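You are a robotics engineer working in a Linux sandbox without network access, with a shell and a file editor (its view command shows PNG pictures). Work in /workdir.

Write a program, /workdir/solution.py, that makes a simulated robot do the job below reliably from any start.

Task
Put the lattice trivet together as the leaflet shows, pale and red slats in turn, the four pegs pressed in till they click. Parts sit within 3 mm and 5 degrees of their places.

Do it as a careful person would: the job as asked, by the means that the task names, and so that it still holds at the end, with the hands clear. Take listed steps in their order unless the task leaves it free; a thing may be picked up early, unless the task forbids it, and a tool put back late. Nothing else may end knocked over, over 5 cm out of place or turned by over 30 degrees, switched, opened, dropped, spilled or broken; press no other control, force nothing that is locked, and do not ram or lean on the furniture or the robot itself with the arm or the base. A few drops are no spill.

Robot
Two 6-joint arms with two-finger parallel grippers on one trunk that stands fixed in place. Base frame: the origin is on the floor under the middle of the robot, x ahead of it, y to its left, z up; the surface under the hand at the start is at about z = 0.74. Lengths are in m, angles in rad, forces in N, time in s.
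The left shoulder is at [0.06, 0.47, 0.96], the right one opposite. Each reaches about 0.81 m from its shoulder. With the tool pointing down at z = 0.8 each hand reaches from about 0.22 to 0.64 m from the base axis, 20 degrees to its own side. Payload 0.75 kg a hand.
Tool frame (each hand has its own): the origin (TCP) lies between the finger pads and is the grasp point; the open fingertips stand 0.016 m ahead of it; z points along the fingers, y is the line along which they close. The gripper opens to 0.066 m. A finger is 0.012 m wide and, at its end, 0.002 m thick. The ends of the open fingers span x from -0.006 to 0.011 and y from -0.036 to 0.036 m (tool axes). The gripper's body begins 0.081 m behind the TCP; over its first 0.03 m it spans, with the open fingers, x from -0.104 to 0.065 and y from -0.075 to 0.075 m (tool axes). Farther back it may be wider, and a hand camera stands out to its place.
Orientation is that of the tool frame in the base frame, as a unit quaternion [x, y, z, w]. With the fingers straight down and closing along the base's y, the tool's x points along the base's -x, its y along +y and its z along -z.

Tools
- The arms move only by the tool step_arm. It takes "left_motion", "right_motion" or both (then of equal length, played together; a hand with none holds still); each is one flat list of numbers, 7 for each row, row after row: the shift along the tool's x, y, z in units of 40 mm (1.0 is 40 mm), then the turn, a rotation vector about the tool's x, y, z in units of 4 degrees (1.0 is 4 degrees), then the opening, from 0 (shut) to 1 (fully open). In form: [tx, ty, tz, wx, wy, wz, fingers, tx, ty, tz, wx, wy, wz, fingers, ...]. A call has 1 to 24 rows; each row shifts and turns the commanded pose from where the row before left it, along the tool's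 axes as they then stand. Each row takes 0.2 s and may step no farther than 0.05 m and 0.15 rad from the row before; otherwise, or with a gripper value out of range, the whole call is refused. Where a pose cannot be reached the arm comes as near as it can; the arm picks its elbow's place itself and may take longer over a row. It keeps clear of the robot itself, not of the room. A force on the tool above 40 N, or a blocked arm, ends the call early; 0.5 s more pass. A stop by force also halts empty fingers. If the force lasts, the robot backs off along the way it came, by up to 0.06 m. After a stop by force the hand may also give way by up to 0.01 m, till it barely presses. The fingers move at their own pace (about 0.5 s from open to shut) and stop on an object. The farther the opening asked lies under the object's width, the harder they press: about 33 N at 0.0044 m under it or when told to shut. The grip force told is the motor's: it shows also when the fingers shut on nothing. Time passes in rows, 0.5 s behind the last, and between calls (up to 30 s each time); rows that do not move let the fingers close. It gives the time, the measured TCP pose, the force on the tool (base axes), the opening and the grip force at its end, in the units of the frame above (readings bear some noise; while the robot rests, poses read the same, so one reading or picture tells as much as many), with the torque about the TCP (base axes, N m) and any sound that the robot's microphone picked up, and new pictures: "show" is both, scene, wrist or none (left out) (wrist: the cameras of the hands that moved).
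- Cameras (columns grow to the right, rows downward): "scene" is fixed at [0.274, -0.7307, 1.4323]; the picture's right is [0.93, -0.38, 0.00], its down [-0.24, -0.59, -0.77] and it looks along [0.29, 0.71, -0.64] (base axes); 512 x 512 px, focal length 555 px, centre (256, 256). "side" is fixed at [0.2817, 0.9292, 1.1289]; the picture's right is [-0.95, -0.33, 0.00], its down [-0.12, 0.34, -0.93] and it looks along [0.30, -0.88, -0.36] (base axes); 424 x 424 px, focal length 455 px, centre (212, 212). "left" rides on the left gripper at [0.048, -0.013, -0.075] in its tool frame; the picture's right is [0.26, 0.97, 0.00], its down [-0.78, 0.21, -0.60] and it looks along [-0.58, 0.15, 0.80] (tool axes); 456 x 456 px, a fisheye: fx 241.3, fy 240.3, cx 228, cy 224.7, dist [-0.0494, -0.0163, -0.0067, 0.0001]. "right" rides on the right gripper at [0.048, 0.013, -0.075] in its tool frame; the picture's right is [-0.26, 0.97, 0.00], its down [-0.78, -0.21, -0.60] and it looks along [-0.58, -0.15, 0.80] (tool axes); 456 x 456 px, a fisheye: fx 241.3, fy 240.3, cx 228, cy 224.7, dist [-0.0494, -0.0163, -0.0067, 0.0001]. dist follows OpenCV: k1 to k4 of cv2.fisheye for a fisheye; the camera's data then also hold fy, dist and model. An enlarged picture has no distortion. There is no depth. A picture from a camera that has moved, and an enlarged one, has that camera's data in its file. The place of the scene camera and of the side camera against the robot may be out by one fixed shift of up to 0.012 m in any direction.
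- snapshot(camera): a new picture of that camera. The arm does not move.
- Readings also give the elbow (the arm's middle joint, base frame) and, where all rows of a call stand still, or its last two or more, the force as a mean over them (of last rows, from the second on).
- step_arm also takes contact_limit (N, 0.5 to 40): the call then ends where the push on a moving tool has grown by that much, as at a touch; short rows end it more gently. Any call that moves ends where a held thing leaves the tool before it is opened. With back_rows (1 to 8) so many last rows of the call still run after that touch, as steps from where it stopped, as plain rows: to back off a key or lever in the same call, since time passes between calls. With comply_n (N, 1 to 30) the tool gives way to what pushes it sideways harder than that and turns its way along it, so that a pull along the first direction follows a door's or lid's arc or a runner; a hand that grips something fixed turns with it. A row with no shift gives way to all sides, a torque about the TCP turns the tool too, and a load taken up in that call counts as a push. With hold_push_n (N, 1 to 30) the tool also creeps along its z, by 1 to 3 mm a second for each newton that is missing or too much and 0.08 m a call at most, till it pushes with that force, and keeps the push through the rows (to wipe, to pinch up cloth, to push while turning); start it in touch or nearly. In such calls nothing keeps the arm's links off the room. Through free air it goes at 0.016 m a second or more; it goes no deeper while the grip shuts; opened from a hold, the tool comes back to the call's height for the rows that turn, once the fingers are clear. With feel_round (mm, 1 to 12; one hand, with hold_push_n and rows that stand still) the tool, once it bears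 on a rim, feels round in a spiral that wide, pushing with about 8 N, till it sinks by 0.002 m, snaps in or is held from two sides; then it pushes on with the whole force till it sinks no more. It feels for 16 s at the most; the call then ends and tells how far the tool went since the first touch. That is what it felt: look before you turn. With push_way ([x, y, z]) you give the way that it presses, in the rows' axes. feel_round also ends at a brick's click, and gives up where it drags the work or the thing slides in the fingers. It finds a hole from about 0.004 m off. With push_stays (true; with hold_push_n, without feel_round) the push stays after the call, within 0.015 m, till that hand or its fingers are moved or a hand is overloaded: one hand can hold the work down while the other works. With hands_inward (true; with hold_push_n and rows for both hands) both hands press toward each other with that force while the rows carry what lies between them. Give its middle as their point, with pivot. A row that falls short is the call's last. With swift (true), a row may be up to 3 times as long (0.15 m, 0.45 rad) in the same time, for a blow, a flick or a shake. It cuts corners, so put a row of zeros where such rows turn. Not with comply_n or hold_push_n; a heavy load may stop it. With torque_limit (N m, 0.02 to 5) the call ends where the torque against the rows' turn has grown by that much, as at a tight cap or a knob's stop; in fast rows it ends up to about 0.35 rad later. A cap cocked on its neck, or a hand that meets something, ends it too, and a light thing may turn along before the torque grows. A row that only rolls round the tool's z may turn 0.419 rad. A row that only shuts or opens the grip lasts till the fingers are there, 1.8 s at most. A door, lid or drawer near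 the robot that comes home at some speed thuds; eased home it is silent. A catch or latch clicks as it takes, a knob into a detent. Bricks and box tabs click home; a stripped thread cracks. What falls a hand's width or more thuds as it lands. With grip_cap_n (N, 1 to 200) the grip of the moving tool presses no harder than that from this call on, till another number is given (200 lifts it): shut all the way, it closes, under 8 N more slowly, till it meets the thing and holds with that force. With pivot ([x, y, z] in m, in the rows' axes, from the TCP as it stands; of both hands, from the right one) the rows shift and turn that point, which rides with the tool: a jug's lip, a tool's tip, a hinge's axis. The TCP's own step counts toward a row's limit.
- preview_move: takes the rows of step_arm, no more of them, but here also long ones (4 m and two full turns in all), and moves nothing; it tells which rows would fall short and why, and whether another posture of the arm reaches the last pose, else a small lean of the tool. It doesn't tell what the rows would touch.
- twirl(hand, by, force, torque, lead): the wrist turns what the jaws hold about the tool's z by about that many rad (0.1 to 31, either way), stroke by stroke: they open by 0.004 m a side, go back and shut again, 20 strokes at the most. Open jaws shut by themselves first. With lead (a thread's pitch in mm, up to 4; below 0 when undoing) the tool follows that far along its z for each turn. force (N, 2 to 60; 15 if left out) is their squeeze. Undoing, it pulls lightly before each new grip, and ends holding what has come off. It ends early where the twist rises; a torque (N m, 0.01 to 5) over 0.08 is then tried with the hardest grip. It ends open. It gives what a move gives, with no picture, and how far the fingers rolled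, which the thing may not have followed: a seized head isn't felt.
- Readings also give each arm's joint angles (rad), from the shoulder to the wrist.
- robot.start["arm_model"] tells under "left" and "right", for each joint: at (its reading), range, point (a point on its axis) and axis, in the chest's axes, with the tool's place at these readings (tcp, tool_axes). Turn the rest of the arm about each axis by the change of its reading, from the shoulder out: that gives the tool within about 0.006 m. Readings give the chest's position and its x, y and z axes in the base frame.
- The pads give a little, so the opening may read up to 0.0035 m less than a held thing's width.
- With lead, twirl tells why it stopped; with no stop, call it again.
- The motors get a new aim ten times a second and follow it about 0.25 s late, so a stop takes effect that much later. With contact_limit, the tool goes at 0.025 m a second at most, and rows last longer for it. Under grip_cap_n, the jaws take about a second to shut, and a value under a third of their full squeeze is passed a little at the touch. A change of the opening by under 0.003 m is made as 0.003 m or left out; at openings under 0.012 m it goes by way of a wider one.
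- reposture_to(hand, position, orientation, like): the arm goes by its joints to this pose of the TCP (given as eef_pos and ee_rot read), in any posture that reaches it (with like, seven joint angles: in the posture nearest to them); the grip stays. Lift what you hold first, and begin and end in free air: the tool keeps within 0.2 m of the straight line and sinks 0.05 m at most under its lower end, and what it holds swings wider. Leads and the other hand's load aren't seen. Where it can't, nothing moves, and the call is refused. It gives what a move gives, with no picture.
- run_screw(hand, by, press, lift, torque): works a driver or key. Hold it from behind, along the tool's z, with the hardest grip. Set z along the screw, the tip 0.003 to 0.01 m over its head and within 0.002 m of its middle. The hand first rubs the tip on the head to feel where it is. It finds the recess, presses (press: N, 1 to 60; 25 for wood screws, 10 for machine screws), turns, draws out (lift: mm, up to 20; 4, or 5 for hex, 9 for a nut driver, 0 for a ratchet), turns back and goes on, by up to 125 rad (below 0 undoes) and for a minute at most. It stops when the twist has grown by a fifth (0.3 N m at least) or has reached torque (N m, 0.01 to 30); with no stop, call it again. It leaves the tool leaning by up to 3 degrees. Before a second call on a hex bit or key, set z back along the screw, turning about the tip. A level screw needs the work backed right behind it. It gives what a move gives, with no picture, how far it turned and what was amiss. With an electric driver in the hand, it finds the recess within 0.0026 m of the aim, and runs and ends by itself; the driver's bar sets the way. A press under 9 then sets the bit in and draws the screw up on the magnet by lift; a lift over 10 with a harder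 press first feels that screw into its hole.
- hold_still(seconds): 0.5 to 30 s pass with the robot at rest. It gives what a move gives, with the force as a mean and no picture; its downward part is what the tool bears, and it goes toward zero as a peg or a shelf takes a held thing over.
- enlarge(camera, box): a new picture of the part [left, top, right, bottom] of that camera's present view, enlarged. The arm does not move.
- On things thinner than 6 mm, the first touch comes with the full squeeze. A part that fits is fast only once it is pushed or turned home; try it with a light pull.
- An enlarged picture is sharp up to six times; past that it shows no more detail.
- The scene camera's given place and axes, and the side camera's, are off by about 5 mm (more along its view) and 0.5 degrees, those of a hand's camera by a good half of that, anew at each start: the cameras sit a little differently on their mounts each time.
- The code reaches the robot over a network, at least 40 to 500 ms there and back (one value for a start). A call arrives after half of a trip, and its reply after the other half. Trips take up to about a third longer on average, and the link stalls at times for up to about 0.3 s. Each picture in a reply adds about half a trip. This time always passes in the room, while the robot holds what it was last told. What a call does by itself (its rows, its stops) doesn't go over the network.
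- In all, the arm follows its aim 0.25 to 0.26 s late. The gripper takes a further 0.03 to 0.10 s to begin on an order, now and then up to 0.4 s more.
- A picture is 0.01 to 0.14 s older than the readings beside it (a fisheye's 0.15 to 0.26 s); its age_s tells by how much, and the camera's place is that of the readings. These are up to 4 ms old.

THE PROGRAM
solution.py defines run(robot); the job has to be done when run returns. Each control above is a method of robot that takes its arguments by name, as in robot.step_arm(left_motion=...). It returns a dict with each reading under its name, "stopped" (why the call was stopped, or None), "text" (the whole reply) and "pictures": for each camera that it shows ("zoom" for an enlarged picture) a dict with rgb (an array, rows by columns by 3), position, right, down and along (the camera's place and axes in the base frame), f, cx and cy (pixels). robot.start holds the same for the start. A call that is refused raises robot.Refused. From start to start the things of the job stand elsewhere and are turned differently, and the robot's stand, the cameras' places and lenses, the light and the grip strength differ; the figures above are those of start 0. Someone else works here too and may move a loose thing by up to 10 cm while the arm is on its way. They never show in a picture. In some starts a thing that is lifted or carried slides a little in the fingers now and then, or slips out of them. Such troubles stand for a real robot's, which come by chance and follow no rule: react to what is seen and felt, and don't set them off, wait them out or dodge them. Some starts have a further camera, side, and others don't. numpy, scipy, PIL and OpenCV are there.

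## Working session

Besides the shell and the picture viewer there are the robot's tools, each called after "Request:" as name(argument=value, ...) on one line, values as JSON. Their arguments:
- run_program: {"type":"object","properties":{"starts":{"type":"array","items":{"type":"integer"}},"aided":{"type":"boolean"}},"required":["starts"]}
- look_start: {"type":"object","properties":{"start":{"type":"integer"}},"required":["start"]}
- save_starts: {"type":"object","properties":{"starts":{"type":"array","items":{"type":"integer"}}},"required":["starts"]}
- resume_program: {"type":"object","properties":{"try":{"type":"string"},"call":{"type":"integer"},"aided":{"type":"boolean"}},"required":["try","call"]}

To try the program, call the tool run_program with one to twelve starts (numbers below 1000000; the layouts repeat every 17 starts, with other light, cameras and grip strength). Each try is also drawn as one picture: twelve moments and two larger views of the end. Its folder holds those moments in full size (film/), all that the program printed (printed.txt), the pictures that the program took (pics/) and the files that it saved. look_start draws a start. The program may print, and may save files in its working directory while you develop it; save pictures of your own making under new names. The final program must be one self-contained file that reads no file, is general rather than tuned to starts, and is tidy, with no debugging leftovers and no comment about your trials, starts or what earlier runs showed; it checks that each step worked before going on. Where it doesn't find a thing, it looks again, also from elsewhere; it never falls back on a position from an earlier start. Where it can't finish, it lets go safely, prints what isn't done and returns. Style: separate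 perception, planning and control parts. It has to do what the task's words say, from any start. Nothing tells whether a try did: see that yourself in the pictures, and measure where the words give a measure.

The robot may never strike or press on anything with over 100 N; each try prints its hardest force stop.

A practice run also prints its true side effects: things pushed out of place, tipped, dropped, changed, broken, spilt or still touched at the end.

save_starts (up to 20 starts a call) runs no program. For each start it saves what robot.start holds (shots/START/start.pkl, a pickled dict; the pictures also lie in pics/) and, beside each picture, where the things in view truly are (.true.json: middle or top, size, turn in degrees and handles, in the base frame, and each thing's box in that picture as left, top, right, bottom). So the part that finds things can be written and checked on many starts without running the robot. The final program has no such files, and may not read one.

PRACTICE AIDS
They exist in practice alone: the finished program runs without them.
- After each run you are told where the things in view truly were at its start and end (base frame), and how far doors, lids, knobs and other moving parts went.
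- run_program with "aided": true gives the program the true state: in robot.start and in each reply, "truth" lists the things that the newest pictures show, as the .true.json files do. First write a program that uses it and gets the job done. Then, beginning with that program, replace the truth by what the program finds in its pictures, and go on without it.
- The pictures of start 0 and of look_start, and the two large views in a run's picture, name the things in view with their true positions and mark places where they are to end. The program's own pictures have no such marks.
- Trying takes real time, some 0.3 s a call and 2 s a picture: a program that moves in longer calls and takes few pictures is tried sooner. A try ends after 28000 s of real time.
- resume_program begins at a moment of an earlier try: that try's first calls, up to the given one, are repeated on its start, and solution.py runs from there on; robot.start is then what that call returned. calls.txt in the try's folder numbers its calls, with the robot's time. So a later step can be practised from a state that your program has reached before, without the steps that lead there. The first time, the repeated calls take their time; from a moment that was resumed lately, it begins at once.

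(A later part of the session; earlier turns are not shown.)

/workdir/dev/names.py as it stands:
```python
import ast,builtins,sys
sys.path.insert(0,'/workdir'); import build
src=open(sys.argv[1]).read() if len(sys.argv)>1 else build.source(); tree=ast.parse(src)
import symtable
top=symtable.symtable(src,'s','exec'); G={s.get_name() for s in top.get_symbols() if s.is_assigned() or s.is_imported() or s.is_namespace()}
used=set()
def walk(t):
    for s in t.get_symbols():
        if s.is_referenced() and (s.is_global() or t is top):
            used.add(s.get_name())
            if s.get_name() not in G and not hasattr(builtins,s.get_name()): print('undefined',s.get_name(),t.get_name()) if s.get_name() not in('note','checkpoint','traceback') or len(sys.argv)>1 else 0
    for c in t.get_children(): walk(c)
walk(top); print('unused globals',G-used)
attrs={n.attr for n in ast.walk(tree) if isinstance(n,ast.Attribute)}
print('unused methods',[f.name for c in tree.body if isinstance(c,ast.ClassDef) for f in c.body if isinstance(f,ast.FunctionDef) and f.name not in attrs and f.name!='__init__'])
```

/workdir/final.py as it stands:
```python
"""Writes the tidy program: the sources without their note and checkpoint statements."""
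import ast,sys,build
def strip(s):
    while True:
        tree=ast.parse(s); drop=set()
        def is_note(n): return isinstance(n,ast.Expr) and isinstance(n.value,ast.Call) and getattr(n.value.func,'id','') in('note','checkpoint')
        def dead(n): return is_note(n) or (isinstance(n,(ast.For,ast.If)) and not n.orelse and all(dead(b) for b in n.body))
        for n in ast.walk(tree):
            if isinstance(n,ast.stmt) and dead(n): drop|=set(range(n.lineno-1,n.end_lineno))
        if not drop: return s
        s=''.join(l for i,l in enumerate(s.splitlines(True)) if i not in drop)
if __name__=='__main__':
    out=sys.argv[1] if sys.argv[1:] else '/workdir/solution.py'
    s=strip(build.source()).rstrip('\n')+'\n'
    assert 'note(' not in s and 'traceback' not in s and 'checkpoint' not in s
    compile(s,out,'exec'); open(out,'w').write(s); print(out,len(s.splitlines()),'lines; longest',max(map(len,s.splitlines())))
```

```bash
cd /workdir; ls; wc -l src/*; python3 final.py && python3 dev/names.py solution.py; wc -l solution.py
```

```text
__pycache__
build.py
dev
final.py
lay.py
notes.txt
pics
runs
shots
solution.py
src
start0
texts.txt
   125 src/p0_head.py
   421 src/p1_model.py
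   477 src/p2_picture.py
   332 src/p2x_find.py
    83 src/p3_calib.py
   572 src/p4_plan.py
   197 src/p5_arm.py
   542 src/p6_skills.py
   215 src/p7_job.py
  2964 total
/workdir/solution.py 2918 lines; longest 128
unused globals {'run'}
unused methods []
2918 solution.py
```

Request:
run_program(starts=[57,63])

```text
start 57: the program ran to its end; ended at 3061 s after 1355 calls; force stops 0; side effects: none; picture: runs/046_start57/film.png
truly, at the start (base frame, m): trivet frame middle [0.507, -0.011, 0.752], turned 23.0 degrees; long dark runner middle [0.484, 0.158, 0.746], turned 1.0 degrees; long dark runner middle [0.535, 0.245, 0.76], turned 0.0 degrees; long dark runner middle [0.535, 0.289, 0.76], turned 0.0 degrees; pale slat middle [0.415, -0.297, 0.763], turned -90.0 degrees; red slat middle [0.553, -0.297, 0.763], turned -90.0 degrees; pale slat middle [0.461, -0.297, 0.763], turned -90.0 degrees; red slat middle [0.614, -0.262, 0.763], turned -97.0 degrees; pale slat middle [0.507, -0.297, 0.763], turned -90.0 degrees; end bar middle [0.55, 0.339, 0.756], turned -90.0 degrees; end bar middle [0.719, -0.346, 0.755], turned -27.0 degrees; brass peg middle [0.34, 0.255, 0.747], turned 55.0 degrees; brass peg middle [0.52, 0.395, 0.77], turned 90.0 degrees; brass peg middle [0.696, 0.411, 0.757], turned -108.0 degrees; brass peg middle [0.583, 0.369, 0.757], turned -130.0 degrees; runner board middle [0.55, 0.297, 0.759], turned -90.0 degrees
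truly, at the end (base frame, m): trivet frame middle [0.387, -0.081, 0.752], turned -2.0 degrees; long dark runner middle [0.386, -0.127, 0.755], turned 178.0 degrees; long dark runner middle [0.388, -0.037, 0.755], turned -2.0 degrees; long dark runner middle [0.387, -0.082, 0.755], turned 178.0 degrees; pale slat middle [0.301, -0.079, 0.761], turned 89.0 degrees; red slat middle [0.43, -0.083, 0.761], turned 89.0 degrees; pale slat middle [0.387, -0.082, 0.761], turned 88.0 degrees; red slat middle [0.344, -0.081, 0.761], turned -92.0 degrees; pale slat middle [0.473, -0.084, 0.761], turned -91.0 degrees; end bar middle [0.247, -0.077, 0.771], turned 170.0 degrees; end bar middle [0.517, -0.085, 0.771], turned 178.0 degrees; brass peg middle [0.519, -0.017, 0.769], turned 147.0 degrees; brass peg middle [0.259, -0.01, 0.77], turned -76.0 degrees; brass peg middle [0.516, -0.153, 0.769], turned -20.0 degrees; brass peg middle [0.256, -0.146, 0.77], turned -111.0 degrees; yellow t-shirt middle [0.669, -0.535, 0.775], its own corners (two of the hem, then the upper outer ends) [[0.589, -0.53, 0.742], [0.664, -0.512, 0.741], [0.686, -0.633, 0.741], [0.609, -0.462, 0.743]], the middle of its top edge [0.761, -0.587, 0.742], 17% lying open
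Trying again: no way to hand the pale slat over.
Trying again: the end bar is not where it was.
Trying again: the end bar is not where it was.
Trying again: the end bar is not where it was.
Trying again: the peg does not click in.
Trying again: the peg does not lie in its place.
The trivet is put together.

start 63: the program ran to its end; ended at 2013 s after 972 calls; force stops 0; side effects: none; picture: runs/046_start63/film.png
truly, at the start (base frame, m): trivet frame middle [0.458, -0.063, 0.752], turned -88.0 degrees; long dark runner middle [0.535, 0.151, 0.76], turned 0.0 degrees; long dark runner middle [0.535, 0.195, 0.76], turned 0.0 degrees; long dark runner middle [0.535, 0.239, 0.76], turned 0.0 degrees; pale slat middle [0.406, -0.364, 0.763], turned -87.0 degrees; red slat middle [0.544, -0.357, 0.763], turned -87.0 degrees; pale slat middle [0.452, -0.361, 0.763], turned -87.0 degrees; red slat middle [0.59, -0.354, 0.763], turned -87.0 degrees; pale slat middle [0.498, -0.359, 0.763], turned -87.0 degrees; end bar middle [0.55, 0.289, 0.756], turned -90.0 degrees; end bar middle [0.635, -0.265, 0.756], turned -173.0 degrees; brass peg middle [0.362, 0.348, 0.747], turned 158.0 degrees; brass peg middle [0.701, 0.307, 0.757], turned -113.0 degrees; brass peg middle [0.657, 0.386, 0.747], turned -93.0 degrees; brass peg middle [0.549, 0.395, 0.747], turned -30.0 degrees; slat board middle [0.541, -0.357, 0.745], turned -87.0 degrees
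truly, at the end (base frame, m): trivet frame middle [0.339, -0.05, 0.752], turned -82.0 degrees; long dark runner middle [0.384, -0.044, 0.755], turned -82.0 degrees; long dark runner middle [0.339, -0.05, 0.755], turned -82.0 degrees; long dark runner middle [0.295, -0.056, 0.755], turned -82.0 degrees; pale slat middle [0.327, 0.035, 0.761], turned 8.0 degrees; red slat middle [0.333, -0.007, 0.761], turned 8.0 degrees; pale slat middle [0.339, -0.05, 0.761], turned 8.0 degrees; red slat middle [0.345, -0.092, 0.761], turned -172.0 degrees; pale slat middle [0.351, -0.135, 0.761], turned -172.0 degrees; end bar middle [0.321, 0.079, 0.771], turned 98.0 degrees; end bar middle [0.356, -0.179, 0.771], turned -82.0 degrees; brass peg middle [0.254, 0.069, 0.769], turned 51.0 degrees; brass peg middle [0.424, -0.17, 0.77], turned 144.0 degrees; brass peg middle [0.289, -0.188, 0.77], turned -40.0 degrees; brass peg middle [0.389, 0.088, 0.77], turned 54.0 degrees; slat board middle [0.541, -0.357, 0.745], turned -87.0 degrees
Trying again: the red slat has left the right hand.
Trying again: the end bar has left the left hand.
Trying again: the peg does not click in.
The trivet is put together.
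```

```bash
cd /workdir; cp solution.py /tmp/final_046.py; ls runs/046_start57 | head -20
```

```text
calls.txt
film
film.png
pics
printed.txt
solution.py
```

View /workdir/runs/046_start57/film.png

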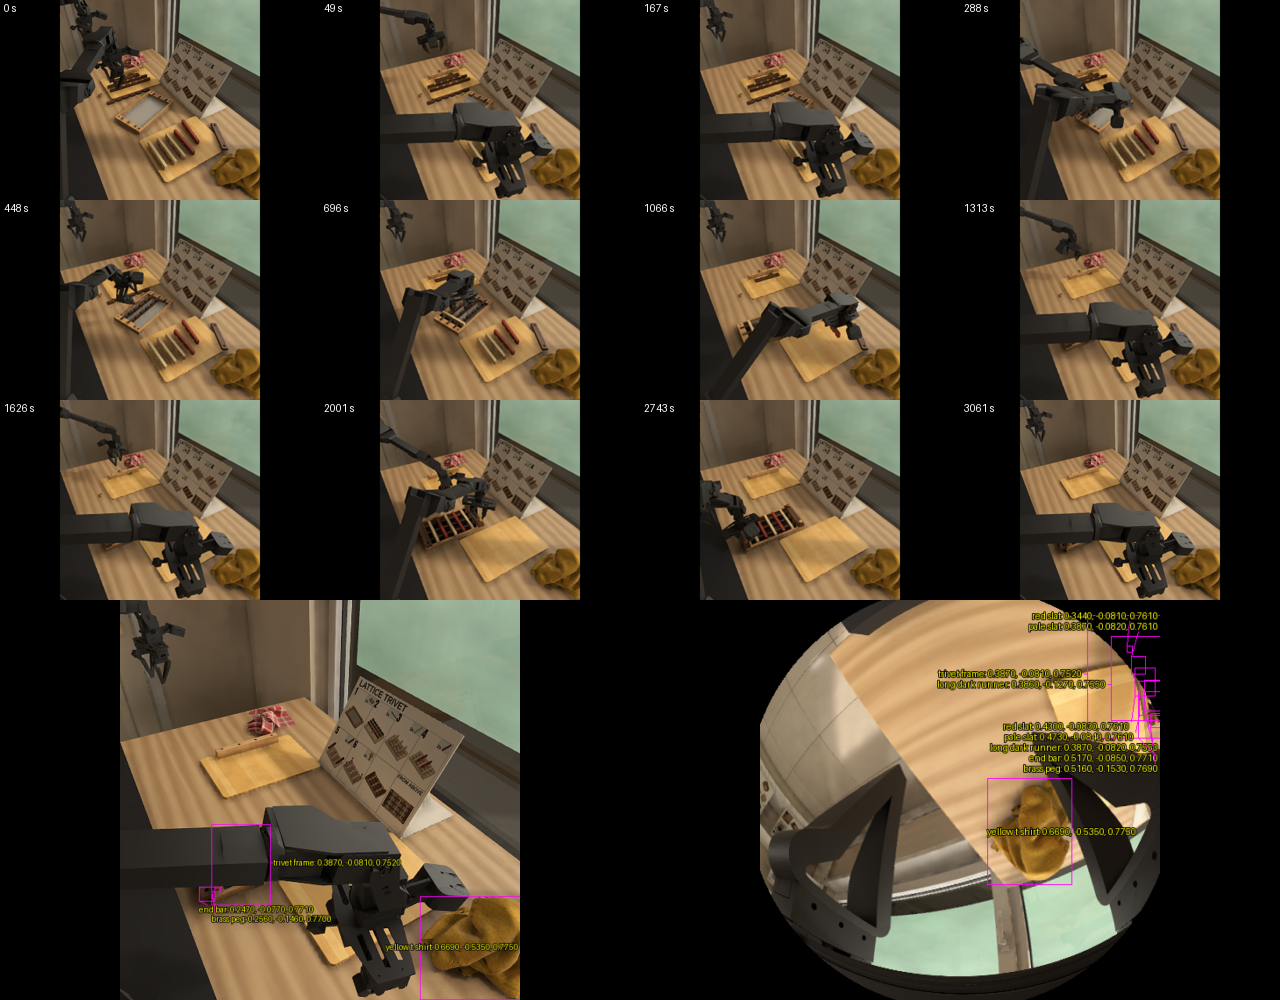

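```bash
cd /workdir; ls -l --time-style=full-iso runs/046_start57/ runs/046_start63 | head -20; ls runs/046_start57/pics | wc -l; cat src/p0_head.py src/p1_model.py
```

```text
runs/046_start57/:
total 1276
-rw-r--r-- 1 agent agent   30249 1970-01-01 00:00:00.000000000 +0000 calls.txt
drwxr-xr-x 2 agent agent    4096 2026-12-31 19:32:45.822777008 +0000 film
-rw-r--r-- 1 agent agent 1092083 1970-01-01 00:00:00.000000000 +0000 film.png
drwxr-xr-x 2 agent agent   20480 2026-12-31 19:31:27.413623933 +0000 pics
-rw-r--r-- 1 agent agent     308 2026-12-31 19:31:36.760378306 +0000 printed.txt
-rw-r--r-- 1 agent agent  146708 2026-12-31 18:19:30.952231724 +0000 solution.py

runs/046_start63:
total 1344
-rw-r--r-- 1 agent agent   21223 1970-01-01 00:00:00.000000000 +0000 calls.txt
drwxr-xr-x 2 agent agent    4096 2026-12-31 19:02:09.610709896 +0000 film
-rw-r--r-- 1 agent agent 1175078 1970-01-01 00:00:00.000000000 +0000 film.png
drwxr-xr-x 2 agent agent   20480 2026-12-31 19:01:21.482270535 +0000 pics
-rw-r--r-- 1 agent agent     171 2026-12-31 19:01:29.549669084 +0000 printed.txt
-rw-r--r-- 1 agent agent  146708 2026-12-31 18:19:30.390892718 +0000 solution.py
596
"""Puts the lattice trivet together with two arms and their hand cameras.

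The file has five parts: models (geometry, shapes, kinematics), perception,
planning, control, and the job that ties them together.
"""
import collections
import contextlib
import functools
import itertools

import cv2
import numpy as np
from scipy.optimize import least_squares
from scipy.spatial.transform import Rotation

MM = 0.001
DEG = np.pi / 180
X, Y, Z = np.eye(3)


class Trouble(Exception):
    """A step did not work out."""


# =============================================================================
# Models: geometry
# =============================================================================

def turn(vector):
    """Rotation matrices of rotation vectors."""
    vector = np.array(vector, float)
    return Rotation.from_rotvec(vector.reshape(-1, 3)).as_matrix().reshape(vector.shape + (3,))


def rotvec(rotation):
    """Rotation vectors of rotation matrices or poses."""
    matrix = np.array(rotation[..., :3, :3])
    return Rotation.from_matrix(matrix.reshape(-1, 3, 3)).as_rotvec().reshape(matrix.shape[:-1])


def pose(rotation=np.eye(3), position=(0, 0, 0)):
    """Homogeneous matrices from rotations and positions."""
    rotation, position = np.asarray(rotation), np.asarray(position)
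    out = np.zeros(np.broadcast_shapes(rotation.shape[:-2], position.shape[:-1]) + (4, 4))
    out[..., :3, :3], out[..., :3, 3], out[..., 3, 3] = rotation, position, 1
    return out


def shift(vector):
    return pose(position=vector)


def spin(axis, angle):
    return pose(turn(np.multiply.outer(angle, axis)))


def nudge(twist):
    """The pose of a six-vector: a rotation vector, then a shift."""
    return pose(turn(twist[..., :3]), twist[..., 3:])


def twist_of(step):
    return np.concatenate([rotvec(step), step[..., :3, 3]], -1)


def flat_pose(x, y, z, yaw):
    return pose(turn(np.multiply.outer(yaw, Z)), np.stack(np.broadcast_arrays(x, y, z), -1))


def yaw_of(where):
    return np.arctan2(where[..., 1, 0], where[..., 0, 0])


def inverse(where):
    back = np.swapaxes(where[..., :3, :3], -1, -2)
    return pose(back, -(back @ where[..., :3, 3:])[..., 0])


def apply(where, points):
    return points @ np.swapaxes(where[..., :3, :3], -1, -2) + where[..., None, :3, 3]


def between(start, end, share):
    """Poses on the straight way from one pose to another."""
    share = np.asarray(share)[..., None]
    rotation = start[:3, :3] @ turn(share * rotvec(inverse(start) @ end))
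    return pose(rotation, start[:3, 3] + share * (end[:3, 3] - start[:3, 3]))


def norm(vectors):
    return np.linalg.norm(vectors, axis=-1)


def unit(vectors):
    return vectors / np.maximum(norm(vectors), 1e-12)[..., None]


def combinations(*values):
    """Every combination of the given values, as one array for each of them."""
    return [grid.ravel() for grid in np.meshgrid(*values, indexing="ij")]


def box_points(box, spacing):
    """Points spread over the faces of a box, given by two opposite corners."""
    low, high = np.asarray(box, float)
    axes = [np.linspace(a, b, int(np.ceil((b - a) / spacing)) + 1) for a, b in zip(low, high)]
    points = np.stack(combinations(*axes), 1)
    return points[((points == low) | (points == high)).any(1)]


def box_distance(points, box):
    """Distance of points from a box, negative inside."""
    excess = np.maximum(box[0] - points, points - box[1])
    return norm(np.maximum(excess, 0)) + np.minimum(excess.max(-1), 0)


def first_hit(eye, points, boxes):
    """Where the rays from eye through points first meet boxes; 1 is at the point."""
    ray = points - eye
    ray = np.where(np.abs(ray) < 1e-9, 1e-9, ray)[:, None]
    a, b = (boxes[:, 0] - eye) / ray, (boxes[:, 1] - eye) / ray
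    near, far = np.minimum(a, b).max(-1), np.maximum(a, b).min(-1)
    return np.where((near < far) & (near > 0), near, np.inf).min(1)


# =============================================================================
# Models: the parts of the trivet
# =============================================================================

TABLE = 0.74
BOARD_THICKNESS = 0.010
FRAME_HEIGHT = 0.025
POCKET_DEPTH = 0.020
RUNNER_ROWS = np.array([-45, 0, 45]) * MM
SLAT_ROWS = np.array([-86, -43, 0, 43, 86]) * MM
HOLE_X, HOLE_Y = 0.130, 0.068
HOLE_RIM = 0.0057
NOTCH_WIDTH = 0.013
CHAMFER = 0.0015


def line_edge(start, end, face, other_face, convex=True):
    """Samples of an edge: point, tangent, its faces' normals, convexity, length."""
    start, end = np.asarray(start, float), np.asarray(end, float)
    length = norm(end - start)
    count = max(3, int(length / 0.005))
    points = start + np.outer((np.arange(count) + 0.8) / (count + 0.6), end - start)
    rest = np.r_[unit(end - start), face, other_face, convex, length / count]
    return np.c_[points, np.tile(rest, (count, 1))]


def round_edge(centre, radius, face, outward=1, count=16):
    """Samples of a cylinder's rim, or with outward 0 of a hole's."""
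    spokes = turn(np.outer(np.arange(count) * 2 * np.pi / count, Z)) @ X
    return np.c_[centre + radius * spokes, np.cross(Z, spokes), np.tile(face, (count, 1)),
                 outward * spokes, np.ones(count), np.full(count, radius * 2 * np.pi / count)]


def prism_edges(outline, axis, depth, pocket=False):
    """Edges of a prism that reaches from its anticlockwise outline against axis."""
    ahead = np.roll(outline, -1, 0)
    normals = unit(np.cross(ahead - outline, axis)) * (-1 if pocket else 1)
    drop, edges = -depth * axis, []
    for i, (a, b) in enumerate(zip(outline, ahead)):
        if norm(b - a) > 2 * CHAMFER:
            edges.append(line_edge(a, b, axis, normals[i]))
            edges.append(line_edge(a + drop, b + drop, axis if pocket else -axis, normals[i], not pocket))
        edges.append(line_edge(a, a + drop, normals[i - 1], normals[i], normals[i - 1] @ (b - a) < 0))
    return edges


def rectangle(half_x, half_y, z):
    return np.array([[-half_x, -half_y, z], [half_x, -half_y, z], [half_x, half_y, z], [-half_x, half_y, z]])


class Shape:
    """A part's solid as boxes and its edges as samples, z up as in the finished trivet."""

    def __init__(self, name, material, boxes, edges=(np.zeros((0, 14)),)):
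        self.name, self.material = name, material
        self.boxes = np.sort(np.array(boxes, float), axis=1)
        self.bounds = np.array([self.boxes[:, 0].min(0), self.boxes[:, 1].max(0)])
        self.size = self.bounds[1] - self.bounds[0]
        self.edges = np.vstack(edges)
        self.symmetries = spin(Z, np.array([0, np.pi]))

    def points(self):
        return np.vstack([box_points(box, 0.013) for box in self.boxes])

    def edges_from(self, eye):
        """The edge samples for an eye at this place in the shape's frame."""
        return self.edges

    def covers(self, eye, points):
        """Whether the rays from eye through points meet the shape's material."""
        return np.isfinite(first_hit(eye, points, self.boxes))


class NotchedBar(Shape):
    """A runner (notches up, way 1) or a slat (notches down, way -1)."""

    def __init__(self, name, material, length, height, rows, depth, way):
        half, top, side, c = length / 2, height / 2, 0.006, CHAMFER
        ends = np.r_[half, np.add.outer(rows[::-1], [NOTCH_WIDTH / 2, -NOTCH_WIDTH / 2]).ravel(), -half]
        profile = [(-half, -top), (half, -top)]
        boxes = [[[-half, -side, -top * way], [half, side, (top - depth) * way]]]
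        for a, b in ends.reshape(-1, 2):
            profile += [(a, top - depth)] * bool(a < half)
            profile += [(a, top - c), (a - c, top), (b + c, top), (b, top - c)]
            profile += [(b, top - depth)] * bool(b > -half)
            boxes.append([[a, -side, -top * way], [b, side, top * way]])
        outline = np.array([(x, -side * way, z * way) for x, z in profile])
        super().__init__(name, material, boxes, prism_edges(outline, -Y * way, 2 * side))
        self.teeth, self.tooth_width = ends.reshape(-1, 2).mean(1), ends[2] - ends[3]
        self.way, self.notch_floor = way, top - depth


class EndBar(Shape):
    def __init__(self):
        edges = prism_edges(rectangle(0.085, 0.014, 0.006), Z, 0.012)
        for x, way in itertools.product((-HOLE_Y, HOLE_Y), (-1, 1)):
            edges.append(round_edge([x, 0, 0.006 * way], HOLE_RIM, Z * way, 0))
        super().__init__("end bar", "dark", [[[-0.085, -0.014, -0.006], [0.085, 0.014, 0.006]]], edges)
        self.symmetries = np.vstack([self.symmetries, self.symmetries @ spin(X, np.pi)])
        self.teeth = np.linspace(-0.072, 0.072, 7)


class Peg(Shape):
    """A peg with its origin in the middle of its head and its shaft along -z; both ends are rounded."""

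    HEAD, SHAFT, ROUNDING = 0.011, 0.026, 0.002

    def __init__(self):
        self.cylinders = [(0.009, -self.HEAD / 2, self.HEAD / 2), (0.004, -self.HEAD / 2 - self.SHAFT, -self.HEAD / 2)]
        boxes = [[[-r, -r, low], [r, r, high]] for r, low, high in self.cylinders]
        super().__init__("peg", "brass", boxes, [round_edge(-self.HEAD / 2 * Z, 0.009, -Z, count=32)])
        self.boxes = self.boxes * [0.7, 0.7, 1]
        self.points = np.vstack([round_edge(z * Z, radius, Z, count=12)[:, :3]
                                 for radius, low, high in self.cylinders for z in np.linspace(low, high, 3)])
        self.symmetries = spin(Z, np.arange(24) * 15 * DEG)

    def edges_from(self, eye):
        edges, towards = [self.edges], unit(eye * [1, 1, 0])
        for (radius, low, high), end in zip(self.cylinders, (1, -1)):
            for side in np.outer((-radius, radius), np.cross(Z, towards)):
                ends = side + np.outer(np.linspace(low + 1.2 * MM, high - 1.2 * MM, 3 - end), Z)
                edges += [line_edge(a, b, towards, -towards) for a, b in zip(ends, ends[1:])]
            rim = round_edge(((high if end > 0 else low) - end * self.ROUNDING) * Z, radius - self.ROUNDING, Z,
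                             count=24 + 8 * end)
            sights = unit(eye - rim[:, :3])
            normals = unit(np.cross(rim[:, 3:6], sights))
            normals *= np.sign(normals @ (end * Z) + (normals * rim[:, 9:12]).sum(1))[:, None]
            outline = (normals @ (end * Z) > -0.1) & ((normals * rim[:, 9:12]).sum(1) > -0.1)
            edges.append(np.c_[rim[:, :3] + self.ROUNDING * normals, rim[:, 3:6], sights, -sights, rim[:, 12:]][outline])
        return np.vstack(edges)

    def covers(self, eye, points):
        ray, hit = points - eye, np.zeros(len(points), bool)
        nearest = -(ray[:, :2] @ eye[:2]) / np.maximum((ray[:, :2] ** 2).sum(1), 1e-12)
        for radius, low, high in self.cylinders:
            ends = (np.array([[low], [high]]) - eye[2]) / np.where(ray[:, 2] == 0, 1e-9, ray[:, 2])
            share = np.clip(nearest, ends.min(0), ends.max(0))
            hit |= norm(eye[:2] + share[:, None] * ray[:, :2]) < radius
        return hit


def tip_of(peg):
    """Where the tip of a peg at this pose is."""
    return peg[:3, 3] - (Peg.HEAD / 2 + Peg.SHAFT) * peg[:3, 2]


class Frame(Shape):
    """The frame with its origin in the middle of its top; its material is the grey floor."""

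    OUTER, INNER, SLOT_END, SLOT_HALF = (0.145, 0.085), (0.115, 0.075), 0.1367, 0.0066

    def __init__(self):
        (ox, oy), (ix, iy), end, low = self.OUTER, self.INNER, self.SLOT_END, -FRAME_HEIGHT
        steps = np.r_[-iy, np.add.outer(RUNNER_ROWS, [-self.SLOT_HALF, self.SLOT_HALF]).ravel(), iy]
        side = [(end if i % 2 else ix, y, 0) for i in range(7) for y in steps[i:i + 2]]
        pocket = np.vstack([side, np.multiply(side, [-1, -1, 0])])
        edges = prism_edges(rectangle(ox, oy, 0), Z, FRAME_HEIGHT) + prism_edges(pocket, Z, POCKET_DEPTH, True)
        edges = [edge[edge[:, 2] > low + MM] for edge in edges]
        boxes = [[[-ox, -oy, low], [ox, oy, -POCKET_DEPTH]]]
        for way in (-1, 1):
            boxes += [[[-ox, way * iy, low], [ox, way * oy, 0]], [[way * end, -oy, low], [way * ox, oy, 0]]]
            boxes += [[[way * ix, a, low], [way * ox, b, 0]] for a, b in steps.reshape(-1, 2)]
            edges += [round_edge([way * HOLE_X, y, 0], 0.0044, Z, 0) for y in (-HOLE_Y, HOLE_Y)]
        super().__init__("frame", "grey", boxes, edges)

    def covers(self, eye, points):
        floor = first_hit(eye, points, self.boxes[:1])
        return floor < first_hit(eye, points, self.boxes[1:] + np.array([[-1e-5], [1e-5]]))


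FRAME = Frame()
RUNNER = NotchedBar("runner", "dark", 0.272, 0.020, SLAT_ROWS, 0.010, 1)
PALE_SLAT = NotchedBar("pale slat", "pale", 0.146, 0.026, RUNNER_ROWS, 0.007, -1)
RED_SLAT = NotchedBar("red slat", "red", 0.146, 0.026, RUNNER_ROWS, 0.007, -1)
END_BAR = EndBar()
PEG = Peg()
PEG_LYING = 79 * DEG

# The leaflet's steps in order: a shape and its place in the frame's frame.
STEPS = (
    [(RUNNER, flat_pose(0, y, -0.010, 0)) for y in RUNNER_ROWS]
    + [(PALE_SLAT, flat_pose(x, 0, -0.004, np.pi / 2)) for x in SLAT_ROWS[::2]]
    + [(RED_SLAT, flat_pose(x, 0, -0.004, np.pi / 2)) for x in SLAT_ROWS[1::2]]
    + [(END_BAR, flat_pose(x, 0, 0.006, np.pi / 2)) for x in (-HOLE_X, HOLE_X)]
    + [(PEG, flat_pose(x, y, 0.0175, 0)) for x in (-HOLE_X, HOLE_X) for y in (-HOLE_Y, HOLE_Y)]
)
GROUPS = [[0, 1, 2], [3, 4, 5], [6, 7], [8, 9], [10, 11, 12, 13]]
BAR_OF = {10: 8, 11: 8, 12: 9, 13: 9}
KINDS = (RUNNER, RED_SLAT, END_BAR, PALE_SLAT, PEG)


@functools.lru_cache(None)
def assembly(steps):
    """The frame with the parts of these steps in their places, as one shape."""
    members = [(FRAME, pose())] + [STEPS[step] for step in steps]
    edges = [np.c_[apply(place, shape.edges[:, :3]),
                   (shape.edges[:, 3:12].reshape(-1, 3) @ place[:3, :3].T).reshape(-1, 9), shape.edges[:, 12:]]
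             for shape, place in members]
    return Shape("trivet", "grey", np.vstack([apply(place, shape.boxes) for shape, place in members]), edges)


class Thing:
    """A shape at a pose, and how well the pictures bear that out."""

    evidence = match = seen = 0.0
    inspected = False

    def __init__(self, shape, where, score=1.0):
        self.shape, self.pose, self.score = shape, where, score

    @property
    def position(self):
        return self.pose[:3, 3]

    @property
    def points(self):
        return apply(self.pose, self.shape.points)

    @property
    def extent(self):
        """Opposite corners of the level box around it."""
        corners = apply(self.pose, np.stack(combinations(*self.shape.bounds.T), 1))
        return np.array([corners.min(0), corners.max(0)])


def distance_from(thing, spot):
    return box_distance(apply(inverse(thing.pose), spot[None]), thing.shape.bounds)[0]


def block(name, x, y, z, holes=(), rounding=0.0):
    """A plain box with its origin in the middle of its foot, holes along its top, and rounded upright edges."""
    edges = prism_edges(rectangle(x / 2, y / 2, z), Z, z) + [round_edge([at, 0, z], 0.0046, Z, 0) for at in holes]
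    halves = np.unique([x / 2, y / 2] - rounding * np.array([[0, 0.8], [0.25, 0.25], [0.8, 0]]), axis=0)
    return Shape(name, "wood", [[[-a, -b, 0], [a, b, z]] for a, b in halves], edges)


def ground(points, things):
    """The height of what lies under points: the table, or one of these level things."""
    heights = np.full(points.shape[:-1], TABLE)
    for thing in things:
        near = ((points[..., :2] > thing.extent[0, :2]) & (points[..., :2] < thing.extent[1, :2])).all(-1)
        local = apply(inverse(thing.pose), points[near])[:, None, :2]
        low, high = np.moveaxis(thing.shape.boxes, 1, 0)
        over = ((local > low[:, :2]) & (local < high[:, :2])).all(-1)
        heights[near] = np.maximum(heights[near], (over * (thing.position[2] + high[:, 2])).max(1))
    return heights


def clearance(points, things, margins=0.0, enough=0.02, floor=TABLE):
    """How far each set of points stays from the table and the things, up to enough."""
    flat = points.reshape(-1, 3)
    gaps = flat[:, 2] - floor
    extents = [thing.extent + np.array([[-1], [1]]) * (enough + np.max(margins)) for thing in things]
    low = np.flatnonzero(flat[:, 2] < max((extent[1, 2] for extent in extents), default=0))
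    x, y, z = np.ascontiguousarray(flat[low].T)
    for thing, ((x0, y0, _), (x1, y1, z1)) in zip(things, extents):
        near = low[(z < z1) & (x > x0) & (x < x1) & (y > y0) & (y < y1)]
        local = apply(inverse(thing.pose), flat[near])
        for box in thing.shape.boxes if len(near) else ():
            gaps[near] = np.minimum(gaps[near], box_distance(local, box))
    return np.minimum((gaps.reshape(points.shape[:-1]) - margins).min(-1), enough)


TRUNK = Thing(block("robot's trunk", 0.06, 1.1, 0.093), shift([0.148, 0, TABLE]))


class Scene:
    """What is known of the table; the fitted parts are kept by step, in the frame's frame."""

    def __init__(self):
        self.table = self.frame = None
        self.loose, self.fitted = [], {}
        self.fixtures = [Thing(block("unexplored", 0.3, 0.7, 0.28), shift([0.84, 0, TABLE]))]

    def parts(self):
        return self.loose + [self.placed(step) for step in self.fitted]

    def placed(self, step):
        """A fitted part in the base frame."""
        return Thing(STEPS[step][0], self.frame.pose @ self.fitted[step].pose)

    @property
    def trivet(self):
        """The frame and the fitted parts, as one thing."""
        return Thing(assembly(tuple(sorted(self.fitted))), self.frame.pose)

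    def hole_for(self, step):
        """The middle of the upper rim of the end bar's hole that a peg's step goes through."""
        holes = apply(self.fitted[BAR_OF[step]].pose, np.outer([-HOLE_Y, HOLE_Y], X))
        hole = min(holes, key=lambda hole: norm(hole - STEPS[step][1][:3, 3]))
        return apply(self.frame.pose, np.array([[*hole[:2], END_BAR.size[2]]]))[0]

    def peg_in(self, bar):
        """A peg that is in the end bar of this step, or None."""
        return next((self.placed(step) for step in self.fitted if BAR_OF.get(step) == bar), None)

    def missing(self, shape):
        """How many parts of a shape are neither fitted nor known to lie somewhere."""
        return sum(wanted is shape for wanted, _ in STEPS) - sum(part.shape is shape for part in self.parts())

    def things(self, without=None, fitted=True):
        things = [TRUNK] + self.fixtures + [self.frame] * bool(self.frame) + (self.parts() if fitted else self.loose)
        return [thing for thing in things if thing is not without]


# =============================================================================
# Models: the arms
# =============================================================================

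UPPER_ARM = np.array([0.05955, 0, 0.3])
FOREARM = 0.3
HAND = 0.1997
JOINT_LOW = np.array([-1.6, -1.6, 0.15, -2.2, 0.12, -2.85])
JOINT_HIGH = np.array([1.6, 1.18, 2.9, 2.2, 2.1, 2.85])
FULL_OPENING = 0.066
FINGERTIP = np.array([0.0025, 0, 0.016])
FINGERTIP_HALF_WIDTH = 0.005

# Cross sections of a finger: z, least and greatest x, inner and outer y from its pad.
FINGER = np.array([[16, -2.4, 7.4, 0, 2.6], [-20, -16, 14, 3, 18.5], [-32, -22, 16, 4.5, 22],
                   [-40, -26, 25, 5, 24], [-48, -28, 27, 5.5, 25], [-75, -21, 20, 6.5, 25]]) * MM


def finger_corners(gap, heights):
    """Corners of both fingers' cross sections, by finger, height and corner."""
    z, low, high, inner, outer = [np.interp(-heights, -FINGER[:, 0], column) for column in FINGER.T]
    corners = np.array([[x, gap / 2 + y, z] for x in (low, high) for y in (inner, outer)]).transpose(2, 0, 1)
    return np.array([corners, corners * [1, -1, 1]])


class Hand(Shape):
    """The gripper at a gap, in the tool frame, with the room that its points should keep."""

    BODY = np.array([[[-22, -75, -100], [22, 75, -70]], [[-35, -30, -200], [35, 30, -90]],
                     [[38, -24, -86], [61, 24, -66]], [[-108, -23, -136], [-66, 23, -95]]]) * MM

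    def __init__(self, gap):
        corners = finger_corners(gap, np.array([16, 12, 8, 3, -3, -11, -20, -32, -42, -55, -70]) * MM)
        slices = np.concatenate([corners[:, :-1], corners[:, 1:]], 2).reshape(-1, 8, 3)
        super().__init__("hand", "dark", np.vstack([np.stack([slices.min(1), slices.max(1)], 1), self.BODY]))
        middles = (corners[:, :, :2] + corners[:, :, 2:]) / 2
        self.points = np.vstack([corners.reshape(-1, 3), middles.reshape(-1, 3)]
                                + [box_points(box, 0.03) for box in self.BODY])
        self.margins = 0.04 * norm(self.points * [1, 0.5, 1] - FINGERTIP)


FOREARM_BULK = Shape("forearm", "dark", [[[-0.035, -0.035, -0.03], [0.035, 0.035, FOREARM + 0.03]]])


class Fingertips(Shape):
    """The outlines of both fingertips at a gap, about the place of the camera that sees them."""

    RIDGES = np.array([[[7.4, 2.6, 16], [12.4, 14.1, -10]], [[7.4, -0.3, 16], [-2.3, -0.3, 16]],
                       [[-2.3, -0.3, 16], [-11.5, 2.1, -10]]]) * MM

    def __init__(self, gap, camera):
        ridges = [(ridge + Y * gap / 2) * [1, way, 1] - camera for way in (1, -1) for ridge in self.RIDGES]
        edges = [line_edge(*np.linspace(a, b, 3)[i:i + 2], X, -X) for a, b in ridges for i in (0, 1)]
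        super().__init__("fingertips", "dark", [[[0, 0, -1], [MM, MM, -0.9]]], edges)
        self.corners = [np.vstack(ridges[:3]), np.vstack(ridges[3:])]

    def covers(self, eye, points):
        def flat(places):
            return np.float32((places - eye)[:, :2] / (places - eye)[:, 2:])
        hulls = [cv2.convexHull(flat(corners)) for corners in self.corners]
        return np.array([any(cv2.pointPolygonTest(hull, spot.tolist(), False) > 0 for hull in hulls)
                         for spot in flat(points)])


class Kinematics:
    """Joint readings and tool poses of one arm, with corrections of its joints, base and hand."""

    def __init__(self, side, corrections=np.zeros(18)):
        self.sign = -1 if side == "left" else 1
        self.shoulder = np.array([0.06, -0.47 * self.sign, 0.96])
        self.offsets = corrections[:6]
        self.base = shift(self.shoulder) @ nudge(corrections[6:12])
        self.hand = shift(HAND * Z) @ nudge(corrections[12:])

    def links(self, joints):
        """Poses of the elbow, the wrist and the tool."""
        q = np.moveaxis(joints + self.offsets, -1, 0)
        elbow = self.base @ spin(Z, self.sign * q[0]) @ spin(Y, q[1]) @ shift(UPPER_ARM)
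        wrist = elbow @ spin(Y, q[2]) @ shift(FOREARM * Z)
        return elbow, wrist, wrist @ spin(Z, self.sign * q[3]) @ spin(Y, q[4]) @ spin(Z, self.sign * q[5]) @ self.hand

    def tool(self, joints):
        return self.links(joints)[2]

    def joints(self, tool):
        wrist = inverse(self.base) @ tool @ inverse(self.hand)
        x, y, z = np.moveaxis(wrist[..., :3, 3], -1, 0)
        upper, skew = norm(UPPER_ARM), np.arctan2(UPPER_ARM[0], UPPER_ARM[2])
        bend = np.arccos(np.clip((x * x + y * y + z * z - upper ** 2 - FOREARM ** 2) / (2 * upper * FOREARM), -1, 1))
        waist = np.arctan2(y, x)
        shoulder = (np.arctan2(np.hypot(x, y), z) - skew
                    - np.arctan2(FOREARM * np.sin(bend), upper + FOREARM * np.cos(bend)))
        rest = inverse(spin(Z, waist) @ spin(Y, shoulder + bend + skew)) @ wrist
        return np.stack([self.sign * waist, shoulder, bend + skew,
                         self.sign * np.arctan2(rest[..., 1, 2], rest[..., 0, 2]),
                         np.arccos(np.clip(rest[..., 2, 2], -1, 1)),
                         self.sign * np.arctan2(rest[..., 2, 1], -rest[..., 2, 0])], -1) - self.offsets

    def stretch(self, tool):
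        """Distance from the shoulder to the wrist."""
        return norm((tool @ inverse(self.hand))[..., :3, 3] - self.base[:3, 3])

    def reaches(self, tool, limit):
        """Whether tool poses lie within this stretch and the joints' ranges."""
        near = self.stretch(tool) < limit
        joints = self.joints(tool[near])
        near[near] = ((joints > JOINT_LOW) & (joints < JOINT_HIGH)).all(-1)
        return near

    def shoulder_load(self, joints):
        """Torque of the arm's weight at the shoulder."""
        elbow, wrist, tool = [norm(link[..., :2, 3] - self.shoulder[:2]) for link in self.links(joints)]
        return 8.8 * elbow + 7.0 * wrist + 3.8 * tool
```

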